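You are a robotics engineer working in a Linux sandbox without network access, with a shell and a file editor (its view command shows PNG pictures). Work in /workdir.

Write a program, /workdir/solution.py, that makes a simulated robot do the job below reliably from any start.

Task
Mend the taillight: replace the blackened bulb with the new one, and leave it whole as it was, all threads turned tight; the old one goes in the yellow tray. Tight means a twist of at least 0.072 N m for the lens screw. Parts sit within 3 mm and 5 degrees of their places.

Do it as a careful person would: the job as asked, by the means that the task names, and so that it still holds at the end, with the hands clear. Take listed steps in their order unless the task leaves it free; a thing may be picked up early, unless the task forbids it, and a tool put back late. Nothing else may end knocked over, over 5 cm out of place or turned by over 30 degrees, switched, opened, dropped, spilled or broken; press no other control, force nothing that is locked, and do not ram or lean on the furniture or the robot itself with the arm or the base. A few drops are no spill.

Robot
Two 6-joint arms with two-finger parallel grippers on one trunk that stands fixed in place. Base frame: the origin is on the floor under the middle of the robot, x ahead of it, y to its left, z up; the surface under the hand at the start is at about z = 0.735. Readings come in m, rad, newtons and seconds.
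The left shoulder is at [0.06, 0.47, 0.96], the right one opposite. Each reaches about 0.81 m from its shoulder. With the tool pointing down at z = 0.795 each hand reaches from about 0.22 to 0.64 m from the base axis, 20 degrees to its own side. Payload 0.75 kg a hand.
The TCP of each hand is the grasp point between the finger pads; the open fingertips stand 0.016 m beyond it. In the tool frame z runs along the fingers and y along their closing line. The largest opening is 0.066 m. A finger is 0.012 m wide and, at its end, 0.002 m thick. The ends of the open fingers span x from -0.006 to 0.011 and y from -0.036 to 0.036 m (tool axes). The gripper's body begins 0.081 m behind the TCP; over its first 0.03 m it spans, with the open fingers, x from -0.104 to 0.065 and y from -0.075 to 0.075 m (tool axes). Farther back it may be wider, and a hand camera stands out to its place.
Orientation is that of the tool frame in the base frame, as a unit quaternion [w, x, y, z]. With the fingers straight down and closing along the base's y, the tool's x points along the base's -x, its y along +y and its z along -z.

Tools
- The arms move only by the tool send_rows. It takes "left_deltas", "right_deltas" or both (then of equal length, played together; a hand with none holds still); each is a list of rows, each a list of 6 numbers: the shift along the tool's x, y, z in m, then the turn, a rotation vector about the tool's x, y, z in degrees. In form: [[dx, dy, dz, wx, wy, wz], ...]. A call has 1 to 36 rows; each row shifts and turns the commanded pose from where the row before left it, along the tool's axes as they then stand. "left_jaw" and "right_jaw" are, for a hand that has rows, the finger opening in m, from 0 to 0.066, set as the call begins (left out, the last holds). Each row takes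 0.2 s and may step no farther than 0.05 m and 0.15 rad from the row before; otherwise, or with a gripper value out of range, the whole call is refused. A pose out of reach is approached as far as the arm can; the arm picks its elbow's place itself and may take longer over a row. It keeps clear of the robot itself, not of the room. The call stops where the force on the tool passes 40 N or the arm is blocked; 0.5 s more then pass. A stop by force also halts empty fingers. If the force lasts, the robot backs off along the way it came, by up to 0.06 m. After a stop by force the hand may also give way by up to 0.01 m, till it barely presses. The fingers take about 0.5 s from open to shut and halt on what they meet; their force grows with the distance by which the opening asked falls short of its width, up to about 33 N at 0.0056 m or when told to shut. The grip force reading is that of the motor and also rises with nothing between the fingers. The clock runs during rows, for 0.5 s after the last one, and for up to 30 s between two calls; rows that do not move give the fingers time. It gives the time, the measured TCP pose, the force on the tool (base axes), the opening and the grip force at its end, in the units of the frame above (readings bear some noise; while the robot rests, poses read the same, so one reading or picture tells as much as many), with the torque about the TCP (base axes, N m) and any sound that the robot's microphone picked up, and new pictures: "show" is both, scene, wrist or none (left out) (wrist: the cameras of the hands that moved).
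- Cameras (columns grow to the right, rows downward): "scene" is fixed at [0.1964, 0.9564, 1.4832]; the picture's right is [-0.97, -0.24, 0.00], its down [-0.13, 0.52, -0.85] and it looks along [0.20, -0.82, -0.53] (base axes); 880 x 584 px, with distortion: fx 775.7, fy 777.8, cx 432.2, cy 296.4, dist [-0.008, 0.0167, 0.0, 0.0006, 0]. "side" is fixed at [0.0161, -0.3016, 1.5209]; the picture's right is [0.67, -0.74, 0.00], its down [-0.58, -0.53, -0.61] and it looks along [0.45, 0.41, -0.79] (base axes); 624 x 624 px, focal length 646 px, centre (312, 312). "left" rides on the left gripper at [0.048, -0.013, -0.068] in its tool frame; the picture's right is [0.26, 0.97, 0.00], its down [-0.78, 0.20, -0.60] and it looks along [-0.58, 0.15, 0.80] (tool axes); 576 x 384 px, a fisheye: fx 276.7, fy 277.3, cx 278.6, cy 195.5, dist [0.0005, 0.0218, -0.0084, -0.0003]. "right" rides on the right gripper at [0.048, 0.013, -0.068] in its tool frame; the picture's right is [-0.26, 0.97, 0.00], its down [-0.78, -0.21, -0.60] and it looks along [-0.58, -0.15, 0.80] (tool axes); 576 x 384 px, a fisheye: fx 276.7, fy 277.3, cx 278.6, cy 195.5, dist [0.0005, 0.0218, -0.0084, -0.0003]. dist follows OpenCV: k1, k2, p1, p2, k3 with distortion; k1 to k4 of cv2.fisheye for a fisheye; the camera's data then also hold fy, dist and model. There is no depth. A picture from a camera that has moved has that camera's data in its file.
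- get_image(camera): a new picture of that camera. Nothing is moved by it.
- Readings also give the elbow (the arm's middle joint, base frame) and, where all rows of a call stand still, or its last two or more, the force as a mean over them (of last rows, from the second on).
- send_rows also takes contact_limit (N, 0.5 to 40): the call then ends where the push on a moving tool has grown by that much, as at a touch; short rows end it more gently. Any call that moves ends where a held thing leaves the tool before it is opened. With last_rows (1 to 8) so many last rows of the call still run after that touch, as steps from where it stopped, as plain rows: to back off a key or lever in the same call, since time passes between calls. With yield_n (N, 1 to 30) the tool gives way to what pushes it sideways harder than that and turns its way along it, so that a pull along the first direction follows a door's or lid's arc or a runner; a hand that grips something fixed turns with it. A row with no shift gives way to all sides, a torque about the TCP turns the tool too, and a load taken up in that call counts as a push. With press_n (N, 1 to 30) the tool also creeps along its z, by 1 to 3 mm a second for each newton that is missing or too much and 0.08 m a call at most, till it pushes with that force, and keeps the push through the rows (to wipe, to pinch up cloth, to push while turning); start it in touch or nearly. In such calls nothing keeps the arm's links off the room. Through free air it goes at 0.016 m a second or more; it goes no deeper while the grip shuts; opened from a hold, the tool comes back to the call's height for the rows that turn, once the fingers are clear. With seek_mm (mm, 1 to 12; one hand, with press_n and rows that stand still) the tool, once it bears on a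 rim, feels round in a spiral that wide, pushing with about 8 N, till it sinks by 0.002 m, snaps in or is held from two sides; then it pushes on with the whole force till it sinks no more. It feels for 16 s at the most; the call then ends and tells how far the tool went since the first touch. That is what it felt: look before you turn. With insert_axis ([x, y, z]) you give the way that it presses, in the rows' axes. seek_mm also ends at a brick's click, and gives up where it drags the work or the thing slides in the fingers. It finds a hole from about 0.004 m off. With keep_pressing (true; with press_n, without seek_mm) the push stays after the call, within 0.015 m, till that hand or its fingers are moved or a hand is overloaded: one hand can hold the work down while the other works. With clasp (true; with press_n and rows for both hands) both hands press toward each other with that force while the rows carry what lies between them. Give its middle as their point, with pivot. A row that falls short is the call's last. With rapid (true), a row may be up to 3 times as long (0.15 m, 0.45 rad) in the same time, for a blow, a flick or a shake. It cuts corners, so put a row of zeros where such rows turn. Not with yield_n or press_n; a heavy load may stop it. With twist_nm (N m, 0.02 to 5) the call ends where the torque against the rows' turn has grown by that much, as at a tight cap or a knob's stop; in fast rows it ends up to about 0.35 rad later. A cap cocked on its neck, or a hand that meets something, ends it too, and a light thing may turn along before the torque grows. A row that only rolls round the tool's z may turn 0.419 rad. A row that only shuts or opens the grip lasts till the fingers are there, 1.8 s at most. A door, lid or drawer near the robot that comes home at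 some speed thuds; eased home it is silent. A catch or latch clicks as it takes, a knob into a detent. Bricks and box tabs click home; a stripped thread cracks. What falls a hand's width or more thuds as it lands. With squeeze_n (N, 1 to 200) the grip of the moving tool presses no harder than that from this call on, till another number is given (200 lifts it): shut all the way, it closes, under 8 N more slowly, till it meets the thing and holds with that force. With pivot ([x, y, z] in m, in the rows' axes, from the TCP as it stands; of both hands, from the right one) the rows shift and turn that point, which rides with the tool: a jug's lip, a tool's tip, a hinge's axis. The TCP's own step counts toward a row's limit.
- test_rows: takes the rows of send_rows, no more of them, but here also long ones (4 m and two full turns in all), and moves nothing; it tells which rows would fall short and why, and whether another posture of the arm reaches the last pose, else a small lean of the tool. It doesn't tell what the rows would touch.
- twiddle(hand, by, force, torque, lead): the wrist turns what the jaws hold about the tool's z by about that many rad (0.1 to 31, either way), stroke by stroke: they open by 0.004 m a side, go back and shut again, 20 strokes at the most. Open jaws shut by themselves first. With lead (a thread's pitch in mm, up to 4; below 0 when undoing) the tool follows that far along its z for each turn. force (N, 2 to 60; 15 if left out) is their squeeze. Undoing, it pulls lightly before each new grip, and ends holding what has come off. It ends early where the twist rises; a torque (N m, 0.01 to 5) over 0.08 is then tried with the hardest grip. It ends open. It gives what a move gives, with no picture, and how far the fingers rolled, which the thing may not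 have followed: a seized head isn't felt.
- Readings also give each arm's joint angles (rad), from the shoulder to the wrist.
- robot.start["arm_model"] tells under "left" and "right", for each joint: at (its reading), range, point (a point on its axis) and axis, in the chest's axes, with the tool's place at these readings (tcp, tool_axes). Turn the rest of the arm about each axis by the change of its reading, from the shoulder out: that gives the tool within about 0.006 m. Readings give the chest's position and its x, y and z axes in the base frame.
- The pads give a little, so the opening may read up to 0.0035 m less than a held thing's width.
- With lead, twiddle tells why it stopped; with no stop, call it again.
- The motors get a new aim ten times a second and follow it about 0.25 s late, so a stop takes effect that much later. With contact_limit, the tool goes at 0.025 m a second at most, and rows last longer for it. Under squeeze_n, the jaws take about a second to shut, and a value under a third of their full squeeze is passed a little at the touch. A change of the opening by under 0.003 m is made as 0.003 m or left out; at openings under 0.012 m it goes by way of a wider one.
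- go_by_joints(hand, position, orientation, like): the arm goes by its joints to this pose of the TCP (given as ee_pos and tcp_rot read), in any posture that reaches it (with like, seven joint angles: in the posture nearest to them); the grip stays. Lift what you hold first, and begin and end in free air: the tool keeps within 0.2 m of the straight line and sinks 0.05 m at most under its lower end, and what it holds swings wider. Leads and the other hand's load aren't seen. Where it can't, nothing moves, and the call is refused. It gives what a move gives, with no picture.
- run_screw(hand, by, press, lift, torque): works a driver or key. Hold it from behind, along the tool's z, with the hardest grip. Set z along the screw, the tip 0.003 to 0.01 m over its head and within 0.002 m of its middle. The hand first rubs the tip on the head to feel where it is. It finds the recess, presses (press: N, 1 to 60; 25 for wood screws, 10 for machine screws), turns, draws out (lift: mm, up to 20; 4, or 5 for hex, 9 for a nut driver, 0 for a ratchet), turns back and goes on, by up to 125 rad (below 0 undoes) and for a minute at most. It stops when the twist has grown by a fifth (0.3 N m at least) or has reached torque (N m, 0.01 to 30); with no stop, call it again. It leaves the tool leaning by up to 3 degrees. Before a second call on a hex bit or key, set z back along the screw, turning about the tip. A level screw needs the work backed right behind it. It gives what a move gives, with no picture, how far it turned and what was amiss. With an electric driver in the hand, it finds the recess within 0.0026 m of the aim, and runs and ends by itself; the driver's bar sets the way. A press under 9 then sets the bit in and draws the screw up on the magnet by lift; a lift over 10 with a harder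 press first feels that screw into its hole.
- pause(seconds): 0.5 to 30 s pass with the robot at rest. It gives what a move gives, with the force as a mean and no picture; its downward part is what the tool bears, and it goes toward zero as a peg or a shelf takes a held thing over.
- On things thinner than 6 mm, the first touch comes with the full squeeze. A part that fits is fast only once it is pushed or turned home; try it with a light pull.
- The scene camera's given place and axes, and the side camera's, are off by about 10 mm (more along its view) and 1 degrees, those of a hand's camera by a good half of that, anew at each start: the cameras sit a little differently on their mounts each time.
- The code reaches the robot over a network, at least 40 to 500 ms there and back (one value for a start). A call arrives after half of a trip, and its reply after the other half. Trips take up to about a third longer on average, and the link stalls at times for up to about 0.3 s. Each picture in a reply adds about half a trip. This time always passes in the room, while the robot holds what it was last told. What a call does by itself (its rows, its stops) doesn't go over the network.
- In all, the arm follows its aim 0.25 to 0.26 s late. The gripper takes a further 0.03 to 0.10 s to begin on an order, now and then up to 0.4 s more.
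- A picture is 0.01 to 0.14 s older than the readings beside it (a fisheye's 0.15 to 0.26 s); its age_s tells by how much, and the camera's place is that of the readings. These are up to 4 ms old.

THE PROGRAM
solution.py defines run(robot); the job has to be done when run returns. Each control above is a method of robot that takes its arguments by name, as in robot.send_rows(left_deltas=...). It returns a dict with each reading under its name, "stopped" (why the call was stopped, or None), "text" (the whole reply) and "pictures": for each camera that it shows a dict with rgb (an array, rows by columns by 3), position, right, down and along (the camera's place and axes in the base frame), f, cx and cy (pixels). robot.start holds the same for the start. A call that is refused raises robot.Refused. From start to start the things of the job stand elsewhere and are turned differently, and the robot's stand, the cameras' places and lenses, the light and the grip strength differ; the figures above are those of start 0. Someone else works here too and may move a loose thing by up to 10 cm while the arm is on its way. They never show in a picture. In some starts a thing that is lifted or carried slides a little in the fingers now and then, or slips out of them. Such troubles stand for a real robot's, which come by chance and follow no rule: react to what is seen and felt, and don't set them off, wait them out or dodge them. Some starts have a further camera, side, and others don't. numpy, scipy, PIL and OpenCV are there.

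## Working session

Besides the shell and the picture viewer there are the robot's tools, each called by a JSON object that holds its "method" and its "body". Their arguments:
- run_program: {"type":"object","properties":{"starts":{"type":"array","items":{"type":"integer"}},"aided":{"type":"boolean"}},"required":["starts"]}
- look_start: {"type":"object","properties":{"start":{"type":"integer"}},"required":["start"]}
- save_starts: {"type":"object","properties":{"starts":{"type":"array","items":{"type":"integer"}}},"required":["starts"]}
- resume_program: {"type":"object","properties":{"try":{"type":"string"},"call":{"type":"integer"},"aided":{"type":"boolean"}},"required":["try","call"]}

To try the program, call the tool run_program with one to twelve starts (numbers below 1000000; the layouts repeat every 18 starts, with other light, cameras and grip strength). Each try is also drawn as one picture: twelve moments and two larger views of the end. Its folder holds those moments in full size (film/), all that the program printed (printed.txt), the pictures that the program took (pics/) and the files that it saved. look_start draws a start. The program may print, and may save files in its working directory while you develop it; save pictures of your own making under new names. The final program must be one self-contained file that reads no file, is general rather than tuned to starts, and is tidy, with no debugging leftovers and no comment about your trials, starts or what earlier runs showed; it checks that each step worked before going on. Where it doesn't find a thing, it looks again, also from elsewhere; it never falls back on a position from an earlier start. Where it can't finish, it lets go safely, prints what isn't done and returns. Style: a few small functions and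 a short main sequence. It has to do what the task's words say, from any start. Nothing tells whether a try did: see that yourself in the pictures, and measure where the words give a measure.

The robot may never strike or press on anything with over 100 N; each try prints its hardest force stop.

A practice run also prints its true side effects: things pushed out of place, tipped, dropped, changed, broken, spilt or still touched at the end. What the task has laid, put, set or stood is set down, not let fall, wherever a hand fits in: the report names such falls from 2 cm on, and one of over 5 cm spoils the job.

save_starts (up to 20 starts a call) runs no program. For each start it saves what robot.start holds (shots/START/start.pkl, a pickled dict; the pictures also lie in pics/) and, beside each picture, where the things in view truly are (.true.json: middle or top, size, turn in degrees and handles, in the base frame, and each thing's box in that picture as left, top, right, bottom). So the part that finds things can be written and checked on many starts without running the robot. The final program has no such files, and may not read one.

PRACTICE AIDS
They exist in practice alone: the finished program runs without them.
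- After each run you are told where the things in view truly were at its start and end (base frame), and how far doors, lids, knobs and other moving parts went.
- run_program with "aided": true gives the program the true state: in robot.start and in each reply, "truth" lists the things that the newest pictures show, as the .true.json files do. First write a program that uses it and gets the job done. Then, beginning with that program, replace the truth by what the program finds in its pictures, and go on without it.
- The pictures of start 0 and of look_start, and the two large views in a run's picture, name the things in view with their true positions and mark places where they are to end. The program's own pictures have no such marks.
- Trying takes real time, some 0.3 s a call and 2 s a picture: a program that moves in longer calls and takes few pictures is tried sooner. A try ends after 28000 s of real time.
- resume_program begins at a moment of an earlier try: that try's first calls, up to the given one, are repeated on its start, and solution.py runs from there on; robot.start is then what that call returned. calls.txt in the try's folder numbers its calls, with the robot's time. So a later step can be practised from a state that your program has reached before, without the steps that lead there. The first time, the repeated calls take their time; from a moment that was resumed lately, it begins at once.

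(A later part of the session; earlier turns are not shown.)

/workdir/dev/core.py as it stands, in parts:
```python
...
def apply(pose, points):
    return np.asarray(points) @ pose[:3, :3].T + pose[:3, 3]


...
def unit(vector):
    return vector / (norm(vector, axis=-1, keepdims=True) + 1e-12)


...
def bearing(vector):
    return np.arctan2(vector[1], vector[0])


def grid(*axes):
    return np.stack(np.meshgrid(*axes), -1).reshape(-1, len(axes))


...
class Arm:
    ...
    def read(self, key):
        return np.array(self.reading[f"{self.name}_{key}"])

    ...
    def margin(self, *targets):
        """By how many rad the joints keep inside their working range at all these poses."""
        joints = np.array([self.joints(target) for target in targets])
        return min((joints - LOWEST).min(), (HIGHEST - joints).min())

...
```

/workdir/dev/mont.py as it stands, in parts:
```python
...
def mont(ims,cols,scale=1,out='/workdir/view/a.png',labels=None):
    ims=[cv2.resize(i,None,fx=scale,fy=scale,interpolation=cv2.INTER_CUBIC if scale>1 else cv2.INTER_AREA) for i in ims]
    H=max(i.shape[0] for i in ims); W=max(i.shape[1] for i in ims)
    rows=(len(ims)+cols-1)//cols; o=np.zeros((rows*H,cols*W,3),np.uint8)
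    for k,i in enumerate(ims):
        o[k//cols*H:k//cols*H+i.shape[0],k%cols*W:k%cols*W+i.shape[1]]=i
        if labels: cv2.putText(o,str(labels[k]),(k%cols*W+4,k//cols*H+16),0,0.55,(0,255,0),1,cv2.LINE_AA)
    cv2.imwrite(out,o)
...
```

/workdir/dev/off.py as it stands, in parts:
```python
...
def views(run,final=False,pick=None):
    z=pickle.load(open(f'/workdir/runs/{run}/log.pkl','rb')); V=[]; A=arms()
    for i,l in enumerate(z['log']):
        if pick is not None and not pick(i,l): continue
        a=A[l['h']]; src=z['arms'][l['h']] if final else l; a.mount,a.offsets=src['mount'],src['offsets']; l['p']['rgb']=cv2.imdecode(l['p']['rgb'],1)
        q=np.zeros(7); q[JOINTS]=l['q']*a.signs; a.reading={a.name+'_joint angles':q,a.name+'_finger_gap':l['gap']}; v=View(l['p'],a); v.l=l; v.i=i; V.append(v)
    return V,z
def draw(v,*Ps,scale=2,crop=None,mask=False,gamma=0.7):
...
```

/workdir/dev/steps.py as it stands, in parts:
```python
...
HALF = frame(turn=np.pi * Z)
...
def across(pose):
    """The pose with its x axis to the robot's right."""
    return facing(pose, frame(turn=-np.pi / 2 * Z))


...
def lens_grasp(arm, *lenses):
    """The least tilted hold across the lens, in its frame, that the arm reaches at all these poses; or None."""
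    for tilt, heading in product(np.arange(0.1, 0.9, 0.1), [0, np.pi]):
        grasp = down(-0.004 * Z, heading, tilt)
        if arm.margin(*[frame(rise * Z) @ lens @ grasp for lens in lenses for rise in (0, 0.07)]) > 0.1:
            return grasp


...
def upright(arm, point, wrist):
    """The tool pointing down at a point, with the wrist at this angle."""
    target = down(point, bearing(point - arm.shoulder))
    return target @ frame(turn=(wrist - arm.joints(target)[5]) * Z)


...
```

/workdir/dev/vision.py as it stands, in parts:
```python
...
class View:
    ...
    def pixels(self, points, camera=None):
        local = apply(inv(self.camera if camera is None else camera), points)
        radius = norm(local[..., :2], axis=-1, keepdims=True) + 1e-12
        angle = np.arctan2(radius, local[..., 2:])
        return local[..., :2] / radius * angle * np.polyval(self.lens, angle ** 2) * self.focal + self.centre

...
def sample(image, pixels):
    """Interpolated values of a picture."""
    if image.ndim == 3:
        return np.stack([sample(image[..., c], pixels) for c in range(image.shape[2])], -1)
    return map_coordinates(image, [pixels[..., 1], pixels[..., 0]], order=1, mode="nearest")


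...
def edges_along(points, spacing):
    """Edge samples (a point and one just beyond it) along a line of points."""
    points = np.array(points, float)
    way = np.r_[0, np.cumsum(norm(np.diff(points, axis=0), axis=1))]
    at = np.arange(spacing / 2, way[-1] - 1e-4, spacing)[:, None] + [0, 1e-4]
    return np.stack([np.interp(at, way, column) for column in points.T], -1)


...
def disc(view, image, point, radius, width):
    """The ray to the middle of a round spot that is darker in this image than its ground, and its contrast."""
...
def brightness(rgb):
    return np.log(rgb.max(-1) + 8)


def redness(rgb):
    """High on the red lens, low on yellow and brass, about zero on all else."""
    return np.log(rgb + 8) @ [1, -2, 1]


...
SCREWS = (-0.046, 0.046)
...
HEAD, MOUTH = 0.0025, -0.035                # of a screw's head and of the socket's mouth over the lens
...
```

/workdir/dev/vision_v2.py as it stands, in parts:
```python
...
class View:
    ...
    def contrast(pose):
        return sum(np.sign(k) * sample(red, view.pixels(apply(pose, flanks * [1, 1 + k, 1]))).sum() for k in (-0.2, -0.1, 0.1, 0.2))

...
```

```bash
cd /workdir/dev; cat t20.py; cat dbg.py; cat mk.sh fin.sh; cat off.py
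```

```text
PICK = down(COLLAR * X, np.pi, 0.35) @ frame([-0.0037, 0, -0.005])     # the right hand on the screwdriver's collar
BEHIND = down(-0.004 * X, 0, np.pi / 2)                                # the left hand on its grip
HANDOVER = frame([0.33, 0.02, 0.98], -np.pi / 2 * Z) @ frame(turn=(np.pi / 2 - LEAN) * Y)


def find_driver(arm):
    arm.grip(0.066)
    for view in vantages(arm, [[0.26, -0.15], [0.3, -0.22], [0.28, -0.04]]):
        driver = see_driver(view)
        if driver is not None:
            close = look_at(arm, driver[:3, 3], 0.13, veer=-0.4)
            d2 = None if close is None else see_driver(close)
            log("driver at", driver[:3, 3], np.degrees(bearing(driver[:, 0])), d2 is not None and (d2[:3, 3], np.degrees(bearing(d2[:, 0]))), tr(arm, 'driver'))
            return driver if d2 is None else d2
    raise Trouble("the screwdriver is not to be seen")


def tr(a,*names,fresh=False):
    t=(truth(a) if fresh else a.reading.get('truth')) or []; return sorted({(x['name'][-4:],*[round(c*1e3) for c in x['centre']],int(x['tilt']),int(x['yaw'])) for x in t if 'centre' in x and any(n in x['name'] for n in names)})
def say(a): print('   >',[l[:420] for l in a.reading['text'].split('\n') if not l.startswith(('left','right','chest'))],a.read('ft_force'),a.read('moment'),a.gap())

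def fetch_driver(bench):
    left, right = bench.arms
    bench.driver = driver = find_driver(alone(bench, right))
    right.grip(0.055)
    hover(right, driver @ PICK, 0.07)
    right.reach(frame(0.025 * Z) @ driver @ PICK)
    right.reach(driver @ PICK)
    log("take", right.grip(0, 25, 3))
    right.rise(0.15)
    left.grip(0.06)
    left.travel(HANDOVER @ BEHIND @ frame(-0.1 * Z))
    right.reach(HANDOVER @ PICK)
    left.look(); print('offered',tr(left,'driver'))
    left.reach(HANDOVER @ BEHIND @ frame(-0.05 * Z), 0.001); left.look()
    left.reach(HANDOVER @ BEHIND, 0.001); left.look()
    log("take", left.grip(0, 200, 3))
    right.grip(0.06, rows=2)
    right.move(HANDOVER @ PICK @ frame(-0.07 * Z))
    left.look(); print('handed',tr(left,'driver'),left.gap())


def return_driver(bench):
    left, right = bench.arms
    left.rise(1.03 - left.meant()[2, 3])
    left.reach(HANDOVER @ BEHIND)
    right.grip(0.06)
    right.travel(HANDOVER @ PICK @ frame(-0.08 * Z))
    right.reach(HANDOVER @ PICK)
    log("take", right.grip(0, 25, 3))
    left.grip(0.06, rows=2)
    left.move(HANDOVER @ BEHIND @ frame(-0.1 * Z))
    right.move(frame(0.08 * Z) @ bench.driver @ PICK)
    set_down(right, bench.driver @ PICK, 2)
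    right.look(); print('laid',tr(right,'driver'))


def drive(bench):
    left, right = bench.arms
    alone(bench, left)
    lens = across(bench.light); depth = POINT + 0.004
    left.reach(upright(left, lens[:3, 3] + [0, 0.02, depth + 0.03], -0.5), 0.003, 0.003)
    point = held_point(left.look(), depth); print(tr(left,'driver','lens'))
    for wrist in (-1.5,-2.5):
        left.roll_to(wrist); held_point(left.look(), depth)
    tipw = apply(left.pose(), point)
    for heading in (1.2,1.9):
        with suppress(Trouble):
            right.travel(down(tipw - 0.015 * Z, heading, 1.0) @ frame([0.005, 0, -0.08])); right.look(); LOG[-1]['tip']=tipw; LOG[-1]['lefttool']=left.pose()
    park(right)
    guess = apply(lens, [SCREWS[0], 0, HEAD]); views = []
    for wrist in (-2.5,-1.5,-0.5):
        t = upright(left, guess + (depth + 0.03) * Z, wrist); left.move(frame(0.025 * t[:3, 0]) @ t @ frame(-0.04*X)); views.append(left.look())
    rays, contrasts = zip(*[disc(view, redness(view.rgb), guess, 0.0043, 0.012) for view in views])
    head, miss = crossing(views, rays); log("head", (head - guess) * 1e3, miss * 1e3, np.array(contrasts))
    head[2] = TOP + 0.004
    def over(height, wrist): return upright(left, head + height * Z, wrist) @ frame(-point)
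    for k in range(4):
        left.reach(over(0.008, -2.0), 0.0008, 0.002, 2); e = apply(left.pose(), point) - head; print('tip err', e * 1e3)
        if norm(e[:2]) < 0.0012: break
    left.look(); LOG[-1]['head']=head; print('before',tr(left,'driver','lens'))
    t0=left.reading['clock']
    with suppress(Trouble): left.call(left.robot.run_screw, hand='left', by=3.0, press=10, lift=4, torque=0.12)
    say(left); print('took',left.reading['clock']-t0,'tip',(apply(left.pose(), point) - head) * 1e3, left.angles()[5])
    left.aim = left.angles() + left.sag
    left.look(); print('after',tr(left,'driver','lens'))
    with suppress(Trouble):
        left.go(left.loaded(12, left.angles() + left.sag), 0.03); print('pressed',(apply(left.pose(), point) - head) * 1e3,left.read('ft_force'))
        sign = 1
        for k in range(30):
            if abs(left.aim[5]) > 2.8: break
            left.send([left.aim + np.eye(6)[5] * 0.06 * j for j in (1, 2, 2)])
            print('%.0f:<%d,%d>%.1f'%(np.degrees(left.angles()[5]),left.read('moment')[2]*1e3,(left.aim[5]-left.angles()[5])*1e4,(apply(left.pose(), point) - head)[2] * 1e3),[x[-1] for x in tr(left,'lens screw','red tail',fresh=True)] if k%2 else '',end=' ')
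    print()
    left.aim = left.angles() + left.sag
    left.rise(0.05); left.travel(left.meant()); held_point(left.look(), depth); print('end',tr(left,'driver','lens'))


JOB = [JOB[0], ('carry', lambda b: carry(b, b.spot)), ('fetch', fetch_driver), ('drive', drive), ('return', return_driver)]


import pickle, sys
np.set_printoptions(precision=4,suppress=True,linewidth=200)
LOG=[]; _look=Arm.look; STATES={}; B=[]; CALLS=[0]
def look(self):
    v=_look(self); p=dict(self.reading['pictures'][self.name]); p['rgb']=cv2.imencode('.png',p['rgb'])[1]
    f=sys._getframe(1); tags=[]
    while f: tags.append(f.f_code.co_name); f=f.f_back
    LOG.append(dict(h=self.name,p=p,q=v.joints,tool=v.tool,mount=self.mount,offsets=self.offsets.copy(),truth=self.reading.get('truth'),t=self.reading['clock'],gap=v.gap,tag=tags[:7],light=getattr(B[0],'light',None))); return v
Arm.look=look
def log(*a): print(*[np.round(x,4) if isinstance(x,(float,np.floating)) else x for x in a])
def state(): return dict(arms={x.name:{k:(v.copy() if hasattr(v,'copy') else v) for k,v in x.__dict__.items() if k not in('robot','reading')} for x in B[0].arms},bench={k:v for k,v in B[0].__dict__.items() if k!='arms'})
def _rec(f):
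    def g(self,*a,**k):
        try: return f(self,*a,**k)
        finally: STATES[self.reading['clock']]=state()
    return g
Arm.send=_rec(Arm.send); Arm.travel=_rec(Arm.travel)
def save(): pickle.dump(dict(log=LOG,states=STATES,**state()),open('log.pkl','wb'))
def begin(robot,run=None):
    bench=SimpleNamespace(arms=[Arm(robot,'left'),Arm(robot,'right')],home=None)
    if run:
        S=pickle.load(open(f'/workdir/runs/{run}/log.pkl','rb'))['states']; t=robot.start['clock']; k=min(S,key=lambda k:abs(k-t)); print('resumed',t,k)
        for a in bench.arms: a.__dict__.update(S[k]['arms'][a.name])
        bench.__dict__.update(S[k]['bench'])
    return bench
def things(a,*names):
    d={}
    if 'truth' not in a.reading: return ''
    for c in(a.name,):
        for t in a.robot.get_image(camera=c).get('truth') or []:
            if 'centre' in t and any(n in t['name'] for n in names): d[t['name'],tuple(t['centre'])]=(t['name'][:12],t['centre'],t.get('yaw'),t.get('tilt'))
    return list(d.values())
def st(a,tag=''):
    print(tag,a.name[0],'t',a.reading['clock'],a.pose()[:3,3],'F',a.read('ft_force'),'gap',a.read('finger_gap'),[l for l in a.reading['text'].split('\n') if not l.startswith(('left','right','chest','clock'))] or '')
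VERBOSE=False
def truth(a): return (a.robot.get_image(camera=a.name).get('truth') or []) if 'truth' in a.robot.start else []
def screw_truth(a,t=None):
    t=t or a.reading.get('truth') or []; p=a.pose()[:2,3]
    s=[x for x in t if x['name']=='lens screw' and norm(np.array(x['centre'][:2])-p)<0.05]; l=[x for x in t if 'red tail' in x['name']]
    return (s[0]['centre'][2],int((s[0]['yaw']-l[0]['yaw']+180)%360-180)) if s and l else ''
def log_stroke(a,limit,rate,eased):
    print(('!' if not 0.005<a.gap()<0.01 else ('S%.0f:'%np.degrees(a.aim[5]-eased[5]) if 'torque' in a.reading['stopped'] else 'F') if a.reading['stopped'] else 't' if limit else '.')+('<%d,%d>'%(a.read('moment')[2]*1e3,(a.aim[5]-a.angles()[5])*1e4) if limit or rate<0.2 else '')+(str(screw_truth(a,truth(a))[1:]).strip('(,)')+' ' if rate<0.2 else ''),end='')
def bulb_truth(a,tag,held,bench):
    t={x['name']:x for x in truth(a)}; b,o=t.get('new bulb'),t.get('taillight body'); e=(a.pose()@held-bench.light@SEAT)[:3,3]
    print(' ',tag,a.reading['clock'],'est',(e*1e3).round(1),'F',a.read('ft_force'),a.gap(),b and (b['centre'],b['yaw'],b['tilt']),o and (o['centre'],o['yaw']))
def side_look(left,bench):
    for heading in(-0.45,-0.7):
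        try: left.travel(down(apply(bench.light,-0.02*Z),heading,0.85)@frame([0.015,0,-0.1])); left.look(); return
        except Trouble as e: print(e)
_call=Arm.call
def call(self,*a,**k):
    try: return _call(self,*a,**k)
    finally:
        for l in self.reading['text'].split('\n'):
            if any(w in l.lower() for w in('sound','heard','click','crack','thud','microph')): print('[',self.reading['clock'],l[:90],']')
Arm.call=call

def lift_truth(bench,*tag):
    L,R=bench.arms; t=truth(R)+truth(L); o=sorted({(x['name'][-4:],*[round(c*1e3) for c in x['centre']],x['tilt']) for x in t if any(n in x['name'] for n in('lens','body'))})
    print(' ',*tag,'FL',L.read('ft_force'),'FR',R.read('ft_force'),'zR %.1f'%(R.pose()[2,3]*1e3),R.gap(),o)
def experiment(bench,held): pass
def PINCH_PUSH(): return 27

_SN=SimpleNamespace
def SimpleNamespace(**k): b=_SN(**k); B.append(b); return b
_run=run
def run(robot):
    try: _run(robot)
    finally: save()
def STRAY(t): return t
def log_ease(a,target,h): e=(a.pose()-target)[:3,3]*1e3; print('%.0f(%.1f,%.1f,%.1f)'%(h*1e3,*e),end=' ')
#!/bin/bash
cd /workdir/dev; cat $(for f in "$@"; do echo $f.py; done) > ../solution.py; python3 -m py_compile ../solution.py
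#!/bin/bash
# clean build -> /workdir/solution.py
cd /workdir/dev; cat core.py vision.py steps.py | grep -vE '^\s*(log|log_stroke|log_ease|lift_truth|bulb_truth|experiment)\(|if VERBOSE' | sed 's/PINCH_PUSH()/27/; s/STRAY(tray)/tray/' > ../solution.py; python3 -m py_compile ../solution.py; python3 -m pyflakes ../solution.py 2>/dev/null; wc -l ../solution.py
import sys,pickle,types; sys.path.insert(0,'/workdir/dev')
for f in('core','vision','steps'): exec(open(f'/workdir/dev/{f}.py').read())
from mont import mont
np.set_printoptions(precision=4,suppress=True,linewidth=200)
def log(*a): print(*a)
def arms(s=0):
    rob=types.SimpleNamespace(start=pickle.load(open(f'/workdir/shots/{s}/start.pkl','rb'))); return {h:Arm(rob,h) for h in('left','right')}
def views(run,final=False,pick=None):
    z=pickle.load(open(f'/workdir/runs/{run}/log.pkl','rb')); V=[]; A=arms()
    for i,l in enumerate(z['log']):
        if pick is not None and not pick(i,l): continue
        a=A[l['h']]; src=z['arms'][l['h']] if final else l; a.mount,a.offsets=src['mount'],src['offsets']; l['p']['rgb']=cv2.imdecode(l['p']['rgb'],1)
        q=np.zeros(7); q[JOINTS]=l['q']*a.signs; a.reading={a.name+'_joint angles':q,a.name+'_finger_gap':l['gap']}; v=View(l['p'],a); v.l=l; v.i=i; V.append(v)
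    return V,z
def draw(v,*Ps,scale=2,crop=None,mask=False,gamma=0.7):
    im=(255*(v.l['p']['rgb'][:,:,::-1]/255.)**gamma).astype(np.uint8)
    if mask: im[...,1][v.clear==0]//=2
    im=cv2.resize(im,None,fx=scale,fy=scale,interpolation=cv2.INTER_CUBIC); cols=[(0,255,0),(255,0,255),(255,255,0),(0,255,255),(255,128,0)]
    for k,P in enumerate(Ps):
        for u in v.pixels(np.reshape(P,(-1,3))):
            if np.all(np.abs(u)<5000): cv2.circle(im,tuple(int(round(a)) for a in ((u+0.5)*scale-0.5)*16),18,cols[k%5],-1,cv2.LINE_AA,4)
    if crop is not None:
        c=(v.pixels(crop[0])*scale).astype(int); w,h=crop[1]; c=np.clip(c,0,np.array(im.shape[1::-1])-1); im=np.pad(im,((h,h),(w,w),(0,0)))[c[1]+h//2:c[1]+h//2+h,c[0]+w//2:c[0]+w//2+w]
    return im
def top(m): return np.ascontiguousarray(np.swapaxes(m,0,1)[::-1,::-1])
import json,glob
def raw(path,gap=0.066):
    h='left' if 'left' in path else 'right'; p=json.load(open(path[:-4]+'.json')); p['rgb']=cv2.imread(path)[:,:,::-1]
    C=np.eye(4); C[:3,:3]=np.array([p['right'],p['down'],p['along']]).T; C[:3,3]=p['position']
    a=types.SimpleNamespace(angles=lambda:np.zeros(6),pose=lambda:C@inv(MOUNTS[h]),gap=lambda:gap,mount=MOUNTS[h]); v=View(p,a); v.l={'p':p}; return v
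```

```bash
cd /workdir/dev; sed -n 343,525p steps.py; cat mock.py
```

```text
def carry(bench, goal):
    """Carry the closed taillight by its lens to a goal."""
    for _ in range(3):
        grasps = [(arm, lens_grasp(arm, bench.light, goal)) for arm in bench.arms]
        able = sorted([(grasp[2, 2], k) for k, (_, grasp) in enumerate(grasps) if grasp is not None])
        arm = alone(bench, bench.arms[first(able, "the taillight is out of reach")[1]])
        lens = bench.light = level(measure_lens(arm, bench.light))
        if norm((lens - goal)[:2, 3]) < 0.008 and lens[:, 0] @ goal[:, 0] > np.cos(0.06):
            return
        held = take_lens(arm, lens, lens_grasp(arm, lens, goal))
        bench.home = lens if bench.home is None else bench.home
        try:
            pass_over(arm, goal @ inv(held), OVER - 0.008)
            set_down(arm, goal @ inv(held))
        finally:
            bench.light = level(arm.pose() @ held, TOP)
    raise Trouble("the taillight does not stay where it is put")


def lift_lens(bench, lens):
    """Lift the lens with the left hand; if the body comes along, the right fingers hold it back by its rim. Gives how
    the lens lies in the tool frame, or None if it stays on."""
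    left, right = bench.arms
    held = take_lens(alone(bench, right), lens, RIM, 8)
    lens = level(right.pose() @ held, TOP)
    bench.light = facing(lens, bench.light)
    right.grip(WIDTH + 0.006)
    held, heights = take_lens(left, lens, LIFT, 25), np.array([arm.pose()[2, 3] for arm in bench.arms])
    hovering, start = right.aim, left.meant()
    lift_truth(bench, "pinned")
    for force, height in ((0, 0.028), (8, 0.038), (16, 0.05)):
        right.go(right.loaded(force, hovering), 0.04)
        left.sway(left.checked(frame(height * Z) @ start) + left.sag, 25)
        risen = [arm.pose()[2, 3] for arm in bench.arms] - heights
        lift_truth(bench, force, risen * 1e3)
        if risen[0] - max(risen[1], 0) > 0.016 + 0.002 * (force > 0):
            left.rise(OVER - left.meant()[2, 3])
            lift_truth(bench, "up")
            return held
    let_go(left)
    release(right)


@retried
def take_off_lens(bench):
    """Stand the lens, with its loose screws in it, on a bare place. Tells whether the body has stayed behind."""
    left, right = bench.arms
    _, table = survey(alone(bench, left), [[0.3, 0.33], [0.3, 0.2]])
    rests = places([0.3, 0.28], TABLE + HEIGHT, (table & ~under(bench.light, 0.17, 0.08), 0.07, 0.04))
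    rest = first((rest for rest in rests if left.margin(rest @ LIFT, frame(0.07 * Z) @ rest @ LIFT) > 0.1),
                 "there is no room for the lens")
    lens = across(measure_lens(left, bench.lens))
    if norm((lens - bench.light)[:2, 3]) < 0.11 and lens[2, 3] > TOP - 0.005:
        held = lift_lens(bench, level(lens))
        if held is None:
            return False
    else:
        held = take_lens(left, level(lens), lens_grasp(left, rest, lens))
    try:
        pass_over(left, rest @ inv(held), OVER)
        release(right)
        set_down(left, rest @ inv(held))
    finally:
        bench.lens = level(left.pose() @ held, TABLE + HEIGHT)
    bench.lens = measure_lens(alone(bench, left), bench.lens)
    return bench.lens[2, 3] < TABLE + HEIGHT + 0.0035


def start_screws(arm, body, held):
    """Lower the held lens part way until both its screws enter their posts; one that misses is seen to ride up. Gives
    the tool's pose with the lens seated, or None."""
    view = arm.look()
    held = held_lens(view, held)
    hanging = heads_in_hand(view, view.tool @ held)
    for count, nudge in enumerate(NUDGES * 2):
        target = body @ nudge @ inv(held)
        arm.reach(frame(0.017 * Z) @ target, 0.0009, 0.002, 5)
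        arm.reach(frame(0.007 * Z) @ target, 0.003, 0.0015, 3)
        view = arm.look()
        heights, scores = heads_in_hand(view, view.tool @ held)
        log("peck", (inv(body) @ view.tool @ held)[:3, 3] * 1e3, (heights - hanging[0]) * 1e3, scores, hanging[1])
        hang = (np.abs(heights - hanging[0]) < 0.002 + 0.0001 * count) & (scores > (0.82 - 0.01 * count) * hanging[1])
        if hang.all() and view.tool[2, 3] < target[2, 3] + 0.0095:
            return body @ inv(held)


def seat_lens(arm, seated):
    """Let the lens down until it sinks into the body's rim."""
    for nudge in NUDGES:
        arm.reach(frame(0.007 * Z) @ nudge @ seated, 0.001, 0.002, 3)
        arm.move(nudge @ seated)
        arm.press(6)
        log("seated", (arm.pose() - seated)[:3, 3] * 1e3)
        if arm.pose()[2, 3] < seated[2, 3] + 0.0025:
            break
    release(arm)


def screws_astray(arm, lens):
    """Whether a loose screw is seen anywhere but in its post."""
    for view, x in product(close_views(arm, lens[:3, 3], 0.1), SCREWS):
        head = apply(lens, [x, 0, HEAD + FREE])
        if nearest(view.clear, view.pixels(head)):
            ray, _ = disc(view, redness(view.rgb), head, 0.0043, 0.008)
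            log("astray", norm(np.cross(head - view.camera[:3, 3], ray)) * 1e3)
            if norm(np.cross(head - view.camera[:3, 3], ray)) > 0.0028:
                return True
    return False


@retried
def put_on_lens(bench):
    """Set the lens on the body with its screws in their posts."""
    left = alone(bench, bench.arms[0])
    if norm((bench.lens - bench.light)[:2, 3]) < 0.1:
        take_off_lens(bench)
    bench.light, _ = measure_body(left, bench.light)
    body, lens = across(bench.light), across(measure_lens(left, bench.lens))
    held = take_lens(left, lens, lens_grasp(left, lens, body))
    try:
        pass_over(left, body @ inv(held), OVER)
        seated = start_screws(left, body, held)
        if seated is None:
            pass_over(left, lens @ inv(held), OVER)
            set_down(left, lens @ inv(held))
            raise Trouble("the screws do not find their posts")
        seat_lens(left, seated)
    finally:
        bench.lens = level(left.pose() @ held, TOP)
    bench.lens = measure_lens(left, bench.lens)
    if abs(bench.lens[2, 3] + 0.001 - TOP) > 0.0022 or bench.lens[2, 2] < np.cos(0.06):
        raise Trouble("the lens does not sit on the body")
    if screws_astray(left, bench.lens):
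        raise Trouble("a screw has missed its post")
    bench.light = facing(level(bench.lens, TOP), bench.light)


# ---------------------------------------------------------------- the screws

HOLD = down([0.047, 0, -0.01], np.pi, 0.87)     # the right hand on the lens, while the left works at its other end
WOUND = -2.85                                   # the left wrist's angle at one end of a stroke
LEAD = 0.0008                                   # a screw's advance in one turn
FREE = 0.005                                    # how far a screw has risen when its thread lets go
TIGHT = 0.072                                   # N m


def hold_lens(bench):
    """Press the taillight down by the right end of its lens. Gives about where the left screw's head is, and the
    left wrist's angles at which a stroke on it begins and ends."""
    left, right = bench.arms
    bench.light = level(measure_lens(alone(bench, right), bench.light), TOP)
    held = take_lens(right, across(bench.light), HOLD, 20)
    right.press(6)
    screw = level(right.pose() @ held, TOP) @ frame(SCREWS[0] * X)
    return screw[:3, 3], (WOUND, left.joints(screw @ down(TIP * Z))[5] - 0.8)


def upright(arm, point, wrist):
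    """The tool pointing down at a point, with the wrist at this angle."""
    target = down(point, bearing(point - arm.shoulder))
    return target @ frame(turn=(wrist - arm.joints(target)[5]) * Z)


def find_head(arm, guess, wrists):
    """Hover over a screw and find its head from three sides. Gives it, and how far it stands above its seat."""
    point = np.r_[guess[:2], TOP + HEAD + 0.002]
    arm.grip(0.04)
    hover(arm, upright(arm, point + 0.035 * Z, wrists[1]), 0.015)
    arm.reach(upright(arm, point + 0.035 * Z, wrists[1]), 0.003, 0.003)
    views = []
    for wrist in np.linspace(wrists[1], wrists[0], 3):
        arm.roll_to(wrist)
        views.append(arm.look())
    rays, contrasts = zip(*[disc(view, redness(view.rgb), point, 0.0043, 0.012) for view in views])
    head, miss = crossing(views, rays)
    log("head", (head - point + 0.002 * Z) * 1e3, miss * 1e3, np.array(contrasts), screw_truth(arm))
    if miss > 0.001 or min(contrasts) < 0.1:
        raise Trouble("a screw's head cannot be made out")
    return head, head[2] - TOP - HEAD


def strokes(arm, head, start, end, limits, rate=0.41, inward=0.0013):
    """Turn a screw with the fingertips, one stroke for each torque limit (or None). Yields whether the stroke met its
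import sys,pickle,types,io,contextlib,traceback
import os
for f in('core','vision','steps',*os.environ.get('T','').split()): exec(open(f'/workdir/dev/{f}.py').read())
from plan import things as TH
np.set_printoptions(precision=3,suppress=True,linewidth=200)
TRIES=1; VERBOSE=False
def log(*a): pass
def st(*a): pass
def things(*a): return ''
screw_truth=log_ease=log_stroke=bulb_truth=side_look=lift_truth=experiment=things
def PINCH_PUSH(): return 21
def held_bulb(v,b): return b
def heads_in_hand(v,l):
    W['h']=W.get('h',0)+1; return np.array([[0.005*(W['h'] in(2,3)),0],[1,1.]])
def screws_astray(a,l): close_views(a,l[:3,3],0.1); return False
W={}
def setq(a,q):
    r=dict(a.reading); j=np.zeros(7); j[JOINTS]=q*a.signs; r[a.name+'_joint angles']=j; r['clock']=W['t']; r['stopped']=W.pop('stop',None); a.reading=r
_send=Arm.send
def call(a,control,**k):
    rows=k.get(a.name+'_deltas')
    if 'twist_nm' in k: W['stop']='torque'
    if rows:
        for r in rows:
            roll=norm(r[:5])<1e-6
            assert norm(r[:3])<=0.05 and np.radians(norm(r[3:]))<=(0.419 if roll else 0.15),('row',r)
        W['t']+=0.2*len(rows)+0.75
    else: W['t']+=2.3
Arm.call=call
def send(a,path,jaw=None,**o):
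    _send(a,path,jaw,**o); setq(a,a.aim-a.sag)
    if jaw is not None:
        fs=[f.name for f in traceback.extract_stack()]
        a.reading[a.name+'_finger_gap']=jaw or (0.008 if 'strokes' in fs else WIDTH if 'take_lens' in fs else 0.022)
Arm.send=send
_travel=Arm.travel
def travel(a,t): _travel(a,t); setq(a,a.aim-a.sag)
Arm.travel=travel
def look(a): a.send([a.aim]*2); return types.SimpleNamespace(tool=a.pose(),rgb=np.ones((2,2,3)))
Arm.look=look
def P(t,z): return frame([*t['centre'][:2],z],np.radians(t['yaw'])*Z)
def calibrate(a,g):
    W['t']+=60; a.travel(down([0.3,0.1*a.side,0.9])); return P(T['red tail lens'],TOP)
def measure_lens(a,g): close_views(a,g[:3,3]); return level(g)
def measure_body(a,g): return g,close_views(a,g[:3,3]-0.02*Z)
def fit(v,s,p,*a,**k): return p,1
def survey(a,pts):
    list(islice(vantages(a,pts),len(pts)+2))
    board=under(P(T['taillight parts board'],0),0.275,0.135); table=~under(P(T['taillight parts board'],0),0.285,0.145)&(MAP[...,0]>0.2)&(MAP[...,0]<0.5)
    for n,t in T.items():
        if n in('yellow tray','orange cross screwdriver','new bulb'): board&=~under(P(t,0),t['size'][0]/2+0.012,t['size'][1]/2+0.012)
    b=P(T['taillight parts board'],0); board&=apply(inv(b),MAP)[...,0]<0.05
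    return board,table
def disc(*a): return Z,1
def search(v,s,p,*a): return p
def see_tray(v): return None
def push_home(a,m):
    a.heard.append('snap'); release(a)
def socket_is_empty(a,b):
    measure_body(alone(b,a),b.light); W['e']=W.get('e',0)+1; return W['e']==2
def crossing(v,r):
    W['n']=W.get('n',0)+1; p=sys._getframe(1).f_locals['point']; fs=[f.name for f in traceback.extract_stack()]
    return p+(-0.002+[0.004,0][(W['n']+('tighten_screw' in fs))%2])*Z,0
def find_tray(a,g): next(vantages(a,[[0.38,0.17]])); return np.r_[T['yellow tray']['centre'][:2],0.749]
STUBS={0:140,2:15,3:-145,5:15,7:-110,9:-90,11:-92,13:0,14:15,15:125,16:147,17:135,1:-20,6:-135}
def STRAY(t): return t
def find_bulb(a,*k):
    g=np.r_[T['new bulb']['centre'][:2],BOARD+GLASS]; close_views(a,g,rolls=(-1.5,0.3,2.1)); h=np.radians(STUBS.get(S,0))
    return frame(g)@swing(Z,np.array([np.cos(h)*.978,np.sin(h)*.978,-.208]))
def see_driver(v): t=T['orange cross screwdriver']; return frame(t['handles'][0],np.radians(t['yaw'])*Z)
def held_point(v,d): return np.array([0.004,0.002,d])
LOG=[{}]
def tr(*a,**k): return []
def say(a): pass
def begin(robot): return SimpleNamespace(arms=[Arm(robot,'left'),Arm(robot,'right')],home=None)
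def save(): pass
for S in map(int,sys.argv[1:]) if sys.argv[1:] else range(18):
    T=TH(S); W.clear(); W['t']=0
    rob=types.SimpleNamespace(start=pickle.load(open(f'/workdir/shots/{S}/start.pkl','rb')),send_rows=None,go_by_joints=None,run_screw=None,Refused=KeyError)
    o=io.StringIO()
    try:
        with contextlib.redirect_stdout(o): run(rob)
    except Exception: traceback.print_exc()
    L=o.getvalue().split('\n'); print(S,round(W['t']),[l for l in L if l.startswith(('spot','Stopped')) or ': the' in l], T['new bulb']['yaw'],T['new bulb']['tilt'])
    if sys.argv[1:]: print([l for l in L if l.startswith('==')])
```

```bash
cd /workdir; for s in 130 122; do cat runs/063_start$s/printed.txt | cut -c1-700 | tail -32; done; ls runs/063_start130 runs/063_start130/film
```

```text
driver 0.7566
driver at [ 0.2631 -0.1475  0.76  ] -90.1369 (array([ 0.2631, -0.149 ,  0.76  ]), np.float64(-90.13687849338227)) [('iver', 263, -210, 760, 0, -90)]
take 0.0261
offered [('iver', 330, -31, 948, 35, -90)]
take 0.032
handed [('iver', 331, -32, 948, 35, -91)] 0.032
point [ 16.8  17.2 162. ] 0.3902
[('crew', 294, 7, 787, 0, -91), ('crew', 295, 99, 787, 0, -91), ('iver', 296, 73, 926, 90, 133), ('lens', 295, 53, 773, 0, -91)]
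point [ -4.   18.4 162. ] 0.384
point [-14.4  18.8 162. ] 0.05
head [-0.1422  0.09    4.0209] 0.5144 [0.4804 0.5485 0.5503]
tip err [-0.0291 -0.6752  8.5709]
before [('crew', 294, 7, 787, 0, -91), ('crew', 295, 99, 787, 0, -91), ('iver', 320, 104, 908, 90, -146), ('lens', 295, 53, 773, 0, -91)]
   > ['clock: 289.1', 'turned: 0.0', 'stopped: the bit has slid off the head'] [-0.1 -2.1 -5.6] [-0.13 -0.05  0.07] 0.032
took 22.30000000000001 tip [ 37.1452 -66.5641   1.6674] -1.653
after [('crew', 297, -3, 787, 0, -94), ('crew', 303, 88, 787, 0, -94), ('iver', 325, 91, 884, 103, -61), ('lens', 300, 43, 773, 0, -94)]
pressed [ 20.3145 -49.4444 -19.8964] [ 0.2 -0.6  1.7]
-88:<40,-37>-23.7  -82:<90,132>-27.2 [-92, -92, -92] -74:<90,-47>-28.1  -67:<0,22>-29.8 [-91, -91, -91] -61:<70,102>-31.4  -54:<-40,42>-32.2 [-91, -91, -91] -47:<-80,162>-33.0  -40:<60,102>-33.0 [-91, -91, -91] -33:<40,32>-33.0  -25:<80,-107>-33.4 [-91, -91, -91] -19:<-20,-27>-33.3  -14:<-20,262>-33.5 [-91, -91, -91] -7:<70,242>-33.3  2:<-40,-7>-32.3 [-90, -90, -90] 8:<-20,72>-31.9  15:<30,122>-30.3 [-90, -90, -90] 22:<60,72>-29.8  28:<-20,182>-29.2 [-90, -90, -90] 36:<10,-27>-26.8  43:<-30,-27>-25.1 [-90, -90, -90] 49:<-20,52>-23.9  56:<0,152>-22.9 [-90, -90, -90] 63:<-30,22>-20.5  70:<60,52>-19.0 [-90, -90, -90] 77:<10,2>-17.4  84:<0,12>-16.1 [-90, -90, -90] 90:<40,132>-14.7  98:<-50,-87>-
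point [ -4.4  -9.2 162. ] 0.2492
end [('crew', 293, -3, 787, 0, -90), ('crew', 293, 89, 787, 0, -90), ('iver', 305, 101, 911, 92, -65), ('lens', 293, 43, 773, 0, -90)]
take 0.0261
set [-0.435  -0.6458 -1.0861] 0.0261
laid [('iver', 262, -210, 760, 0, -92)]
Traceback (most recent call last):
  File "solution.py", line 1676, in run
    _run2(robot); raise RuntimeError('experiment only, not the job')
                  ^^^^^^^^^^^^^^^^^^^^^^^^^^^^^^^^^^^^^^^^^^^^^^^^^^
RuntimeError: experiment only, not the job
driver 0.6865
driver 0.7477
driver at [ 0.2976 -0.062   0.76  ] -90.1369 False [('iver', 298, -122, 760, 0, -89)]
take 0.0251
offered [('iver', 329, -29, 945, 36, -89)]
take 0.0315
handed [('iver', 328, -29, 946, 36, -89)] 0.0315
point [ 20.   14.4 162. ] 0.3594
[('crew', 327, 118, 787, 0, -79), ('crew', 345, 28, 787, 0, -79), ('iver', 336, 94, 922, 90, 43), ('lens', 336, 73, 773, 0, -79)]
point [  0.  20. 162.] 0.3048
point [-20. -20. 162.] 0.1388
head [ 0.4312 -1.3578  5.053 ] 0.7051 [0.5879 0.5929 0.606 ]
tip err [-0.0567  0.1794 11.3551]
before [('crew', 327, 118, 787, 0, -79), ('crew', 345, 28, 787, 0, -79), ('iver', 348, 132, 907, 90, 118), ('lens', 336, 73, 773, 0, -79)]
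   > ['clock: 362.2', 'turned: 0.0', 'stopped: the bit has slid off the head'] [ 0.8 -0.6 -5.8] [-0.09 -0.08  0.1 ] 0.0315
took 22.5 tip [ 29.1614 -65.5132  28.9161] -1.267
after [('crew', 327, 118, 787, 0, -79), ('crew', 345, 28, 787, 0, -79), ('iver', 351, 121, 902, 108, -65), ('lens', 336, 73, 773, 0, -79)]
pressed [ 12.3549 -56.1825   9.5113] [-0.4  0.1  1. ]
-66:<120,58>5.9  -58:<80,-91>2.7 [-79, -79, -79] -52:<-100,-21>1.3  -46:<-10,98>-0.7 [-79, -79, -79] -38:<70,-71>-2.9  -32:<0,88>-4.1 [-79, -79, -79] -25:<-60,48>-6.7  -18:<-10,98>-7.8 [-79, -79, -79] -11:<-60,-1>-8.3  -3:<-30,-121>-8.8 [-79, -79, -79] 3:<-90,28>-10.0  10:<20,-41>-10.4 [-79, -79, -79] 17:<-30,-51>-10.3  24:<30,-121>-10.0 [-79, -79, -79] 31:<-70,-41>-9.7  38:<-110,-91>-9.3 [-79, -79, -79] 44:<90,78>-9.3  52:<-10,-71>-8.1 [-79, -79, -79] 58:<30,28>-8.1  65:<-110,-61>-6.0 [-79, -79, -79] 72:<-70,-101>-5.1  78:<10,38>-4.9 [-79, -79, -79] 86:<-20,-51>-1.9  92:<110,128>-1.8 [-79, -79, -79] 99:<40,38>0.6  106:<50,68>1.8 [-79, -79, -79] 112:<30,88>4.5  120:<-30,8>6.3 [-79, -79, -79]
point [ 12.4  -5.6 162. ] 0.2668
end [('crew', 327, 118, 787, 0, -79), ('crew', 345, 28, 787, 0, -79), ('iver', 333, 128, 932, 87, -69), ('lens', 336, 73, 773, 0, -79)]
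take 0.0249
Stopped: the right arm stopped: stopped in row 23 (right hand): the held thing left the tool; the commanded pose is now the measured one. Not done: return
Traceback (most recent call last):
  File "solution.py", line 1676, in run
    _run2(robot); raise RuntimeError('experiment only, not the job')
                  ^^^^^^^^^^^^^^^^^^^^^^^^^^^^^^^^^^^^^^^^^^^^^^^^^^
RuntimeError: experiment only, not the job
runs/063_start130:
calls.txt
film
film.png
log.pkl
pics
printed.txt
solution.py

runs/063_start130/film:
00_0s.png
01_21s.png
02_39s.png
03_64s.png
04_92s.png
05_112s.png
06_143s.png
07_171s.png
08_214s.png
09_267s.png
10_321s.png
11_391s.png
```

```bash
cd /workdir/dev; cat mont.py; cat > w1.py <<'E'
from off import *
ims=[]
for s in (130,122,125,129):
    V,z=views(f'063_start{s}',pick=lambda i,l:'tip' in l)
    for v in V:
        axis=apply(v.l['lefttool'],[[0,0,d] for d in (0.1,0.13,0.162)])
        ims.append(draw(v,axis,scale=3,crop=(axis[2],(420,420)),gamma=0.8))
        print(s,v.camera[:3,3],axis[2],norm(v.camera[:3,3]-axis[2]))
mont(ims,4)
E
python3 w1.py
```

```text
import sys,cv2,numpy as np
def mont(ims,cols,scale=1,out='/workdir/view/a.png',labels=None):
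    ims=[cv2.resize(i,None,fx=scale,fy=scale,interpolation=cv2.INTER_CUBIC if scale>1 else cv2.INTER_AREA) for i in ims]
    H=max(i.shape[0] for i in ims); W=max(i.shape[1] for i in ims)
    rows=(len(ims)+cols-1)//cols; o=np.zeros((rows*H,cols*W,3),np.uint8)
    for k,i in enumerate(ims):
        o[k//cols*H:k//cols*H+i.shape[0],k%cols*W:k%cols*W+i.shape[1]]=i
        if labels: cv2.putText(o,str(labels[k]),(k%cols*W+4,k//cols*H+16),0,0.55,(0,255,0),1,cv2.LINE_AA)
    cv2.imwrite(out,o)
if __name__=='__main__':
    mont([cv2.imread(f) for f in sys.argv[3:]],int(sys.argv[1]),float(sys.argv[2]),labels=[f.split('/')[-1][:-4] for f in sys.argv[3:]])
130 [ 0.3089 -0.0731  0.8522] [0.2917 0.0743 0.8255] 0.15082289721772812
122 [ 0.3561 -0.0651  0.8539] [0.3368 0.0921 0.8244] 0.16115277025924019
125 [ 0.3728 -0.1246  0.8497] [0.363  0.0465 0.8198] 0.17400068238520167
129 [ 0.3383 -0.1151  0.8496] [0.3188 0.0477 0.8229] 0.16607906656401705
```

View /workdir/view/a.png

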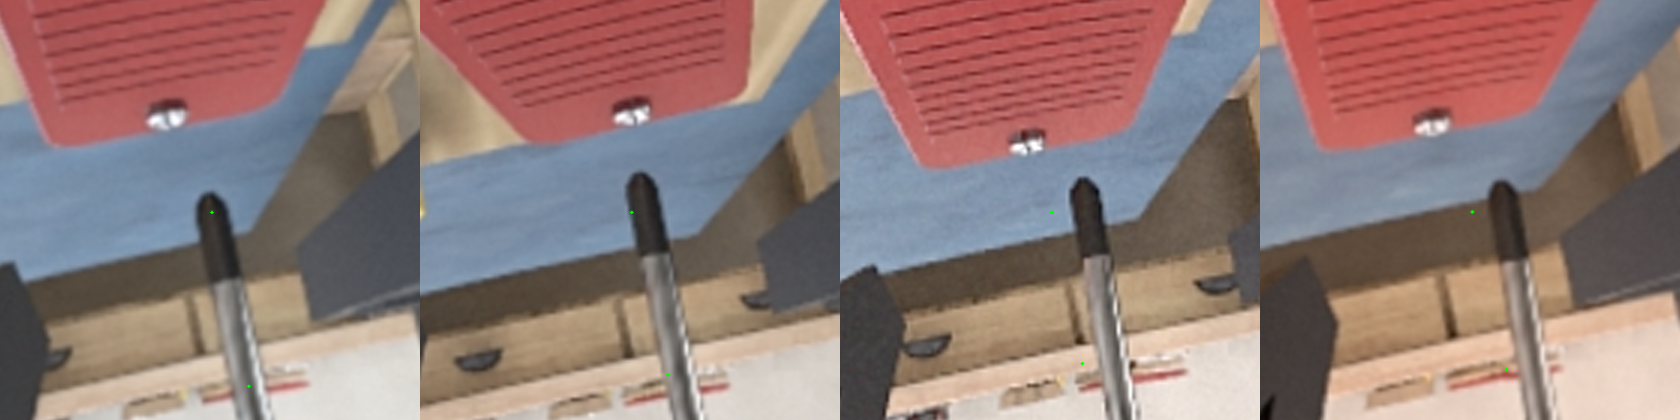

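```bash
cd /workdir/dev; python3 - <<'E'
s=open('vision.py').read()
i=s.index('def held_point')
s=s[:i]+'''def black_point(view, point, width):
    """The ray to the end of an upright screwdriver's black point, looked for near a place, and its contrast."""
    along = unit(point - view.camera[:3, 3])
    sideways = unit(np.cross(along, Z))
    plane, squat = np.array([sideways, np.cross(sideways, along)]), norm(along[:2])
    half = np.array([[0, 0], [0.001, 0], [0.003, 0.004 * squat], [0.003, 0.0145 * squat]])
    edges = edges_along(np.vstack([half[::-1] * [-1, 1], half[1:]]), 0.001)
    outward, image, middle = unit(edges[:, 1] - edges[:, 0])[:, ::-1] * [1, -1], brightness(view.rgb), np.zeros(2)
    weights = np.where(edges[:, 0, 1] < 0.004 * squat, 2, 1)
    for span in (np.linspace(-width, width, 61), np.linspace(-0.001, 0.001, 21)):
        shifts = middle + grid(span, span)
        inner, outer = (sample(image, view.pixels(point + (shifts[:, None] + edges[:, 0] + side * outward) @ plane))
                        for side in (-0.0008, 0.0008))
        scores = np.average(np.tanh(outer - inner) - 0.3 * (inner - np.median(image)), axis=1, weights=weights)
        middle = shifts[scores.argmax()]
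    return unit(point + middle @ plane - view.camera[:3, 3]), scores.max()
'''
open('vision.py','w').write(s)
E
cat > w1.py <<'E'
from off import *
import time
ims=[]
for s in (130,122,125,129):
    V,z=views(f'063_start{s}',pick=lambda i,l:'tip' in l)
    for v in V:
        p=apply(v.l['lefttool'],[0,0,0.166]); t=time.time()
        r,c=black_point(v,p,0.015); q=v.camera[:3,3]+r*norm(p-v.camera[:3,3]); print(s,c,(q-p)*1e3,time.time()-t)
        heads=apply(across(v.l['light']),[[x,0,HEAD] for x in SCREWS]); H=[]
        for h in heads:
            r,c=disc(v,redness(v.rgb),h,0.004,0.008); H.append(v.camera[:3,3]+r*norm(h-v.camera[:3,3])); print('  head',c)
        ims.append(draw(v,q,np.array(H),scale=4,crop=(p-0.01*Z,(420,480)),gamma=0.8))
mont(ims,4)
E
python3 w1.py
cat > w2.py <<'E'
import re,subprocess
E
sed -i 's/^def held_point(v,d):.*/def black_point(*a): return Z,1/' mock.py
cat > w3.py <<'E'
def chk(b):
    L,R=b.arms; o=[]
    for x in SCREWS:
        h=apply(across(b.spot),[x,0,0.004+0.168]); o.append(round(L.margin(upright(L,h,0),upright(L,h+0.02*Z,0)),2))
    hs=[[round(R.margin(upright(R,apply(b.spot,[x,0,0.172]),0)),2)] for x in SCREWS]
    print('spot',b.spot[:2,3],round(np.degrees(bearing(b.spot[:,0]))),o,hs,'home',b.light[:2,3],round(np.degrees(bearing(b.light[:,0]))),'R turn',lens_grasp(R,b.spot,b.spot@HALF) is not None,'drv',T['orange cross screwdriver']['handles'][0],'tray',T['yellow tray']['centre'][:2])
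JOB=[JOB[0],('c',chk)]
E
T=w3 python3 mock.py | cut -c1-230
```

```text
130 1.0640228929883204 [0.0854 0.1311 0.5878] 0.0488131046295166
  head 0.11775723787198247
  head 0.5687654625758461
122 1.1136624258776298 [-2.5946 -1.016  -3.0212] 0.03835010528564453
  head 0.09433874763040713
  head 0.593803576848507
125 1.0437419115415354 [-7.252  -0.9263 -1.7326] 0.041158199310302734
  head 0.09712445122015359
  head 0.45193590801277683
129 0.8701044547397193 [-6.3109 -1.085  -1.0571] 0.041021108627319336
  head 0.10952894433709218
  head 0.5115400354862201
0 165 ['spot [0.32  0.098] -90 [np.float64(0.71), np.float64(0.56)] [[np.float64(-0.3)], [np.float64(-0.3)]] home [ 0.448 -0.037] -112 R turn False drv [0.29, -0.11, 0.76] tray [0.442, 0.173]'] 124.0 78
1 165 ['spot [0.302 0.152] -90 [np.float64(0.77), np.float64(0.68)] [[np.float64(-0.3)], [np.float64(-0.3)]] home [0.413 0.061] -76 R turn False drv [0.273, -0.061, 0.76] tray [0.425, 0.221]'] 75.0 78
2 165 ['spot [0.293 0.107] -90 [np.float64(0.74), np.float64(0.62)] [[np.float64(-0.3)], [np.float64(-0.3)]] home [0.394 0.045] -93 R turn False drv [0.245, -0.064, 0.76] tray [0.395, 0.22]'] 89.0 78
3 165 ['spot [0.32  0.026] -90 [np.float64(0.61), np.float64(-0.01)] [[np.float64(-0.3)], [np.float64(0.48)]] home [ 0.432 -0.105] -90 R turn True drv [0.285, -0.228, 0.76] tray [0.44, 0.052]'] -138.0 78
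4 165 ['spot [0.293 0.053] -90 [np.float64(0.68), np.float64(0.43)] [[np.float64(-0.3)], [np.float64(0.39)]] home [ 0.391 -0.026] -68 R turn False drv [0.263, -0.153, 0.76] tray [0.414, 0.129]'] -135.0 78
5 165 ['spot [0.311 0.026] -90 [np.float64(0.62), np.float64(0.06)] [[np.float64(-0.3)], [np.float64(0.52)]] home [ 0.322 -0.041] -74 R turn True drv [0.307, -0.197, 0.76] tray [0.43, 0.099]'] -157.0 105
6 165 ['spot [0.293 0.017] -90 [np.float64(0.62), np.float64(0.06)] [[np.float64(-0.3)], [np.float64(0.61)]] home [ 0.358 -0.015] -103 R turn True drv [0.254, -0.151, 0.76] tray [0.379, 0.145]'] -106.0 78
7 165 ['spot [0.311 0.053] -90 [np.float64(0.66), np.float64(0.35)] [[np.float64(-0.3)], [np.float64(0.31)]] home [ 0.419 -0.08 ] -125 R turn False drv [0.295, -0.158, 0.76] tray [0.427, 0.134]'] -108.0 78
8 165 ['spot [0.311 0.062] -90 [np.float64(0.67), np.float64(0.42)] [[np.float64(-0.3)], [np.float64(0.22)]] home [ 0.411 -0.03 ] -70 R turn False drv [0.298, -0.15, 0.76] tray [0.43, 0.142]'] 162.0 78
9 165 ['spot [0.293 0.026] -90 [np.float64(0.64), np.float64(0.18)] [[np.float64(-0.3)], [np.float64(0.58)]] home [ 0.402 -0.047] -87 R turn True drv [0.238, -0.169, 0.76] tray [0.39, 0.113]'] -88.0 78
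10 165 ['spot [0.338 0.026] -79 [np.float64(0.59), np.float64(-0.3)] [[np.float64(-0.3)], [np.float64(0.35)]] home [ 0.402 -0.02 ] -95 R turn True drv [0.236, -0.085, 0.76] tray [0.378, 0.202]'] -45.0 78
11 165 ['spot [0.338 0.017] -79 [np.float64(0.57), np.float64(-0.3)] [[np.float64(-0.3)], [np.float64(0.42)]] home [ 0.364 -0.02 ] -68 R turn True drv [0.227, -0.125, 0.76] tray [0.39, 0.152]'] -92.0 78
12 165 ['spot [0.32  0.026] -90 [np.float64(0.61), np.float64(-0.01)] [[np.float64(-0.3)], [np.float64(0.48)]] home [ 0.324 -0.047] -105 R turn True drv [0.293, -0.198, 0.76] tray [0.44, 0.087]'] 125.0 78
13 165 ['spot [0.356 0.098] -90 [np.float64(0.67), np.float64(0.48)] [[np.float64(-0.3)], [np.float64(-0.3)]] home [0.389 0.031] -73 R turn False drv [0.354, -0.112, 0.76] tray [0.474, 0.186]'] 5.0 78
14 165 ['spot [0.32  0.134] -90 [np.float64(0.74), np.float64(0.63)] [[np.float64(-0.3)], [np.float64(-0.3)]] home [0.327 0.066] -133 R turn False drv [0.297, -0.066, 0.76] tray [0.442, 0.22]'] 13.0 78
15 167 ['get_ready: there is no room to work in', 'Stopped: get_ready failed 1 times. Not done: find the taillight; c'] 112.0 78
16 165 ['spot [0.302 0.035] -90 [np.float64(0.64), np.float64(0.23)] [[np.float64(-0.3)], [np.float64(0.49)]] home [0.334 0.012] -88 R turn True drv [0.295, -0.181, 0.76] tray [0.425, 0.113]'] 31.0 78
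17 165 ['spot [0.356 0.026] -90 [np.float64(0.56), np.float64(-0.3)] [[np.float64(-0.3)], [np.float64(0.31)]] home [ 0.489 -0.083] -84 R turn False drv [0.339, -0.208, 0.76] tray [0.49, 0.074]'] 58.0 78
```

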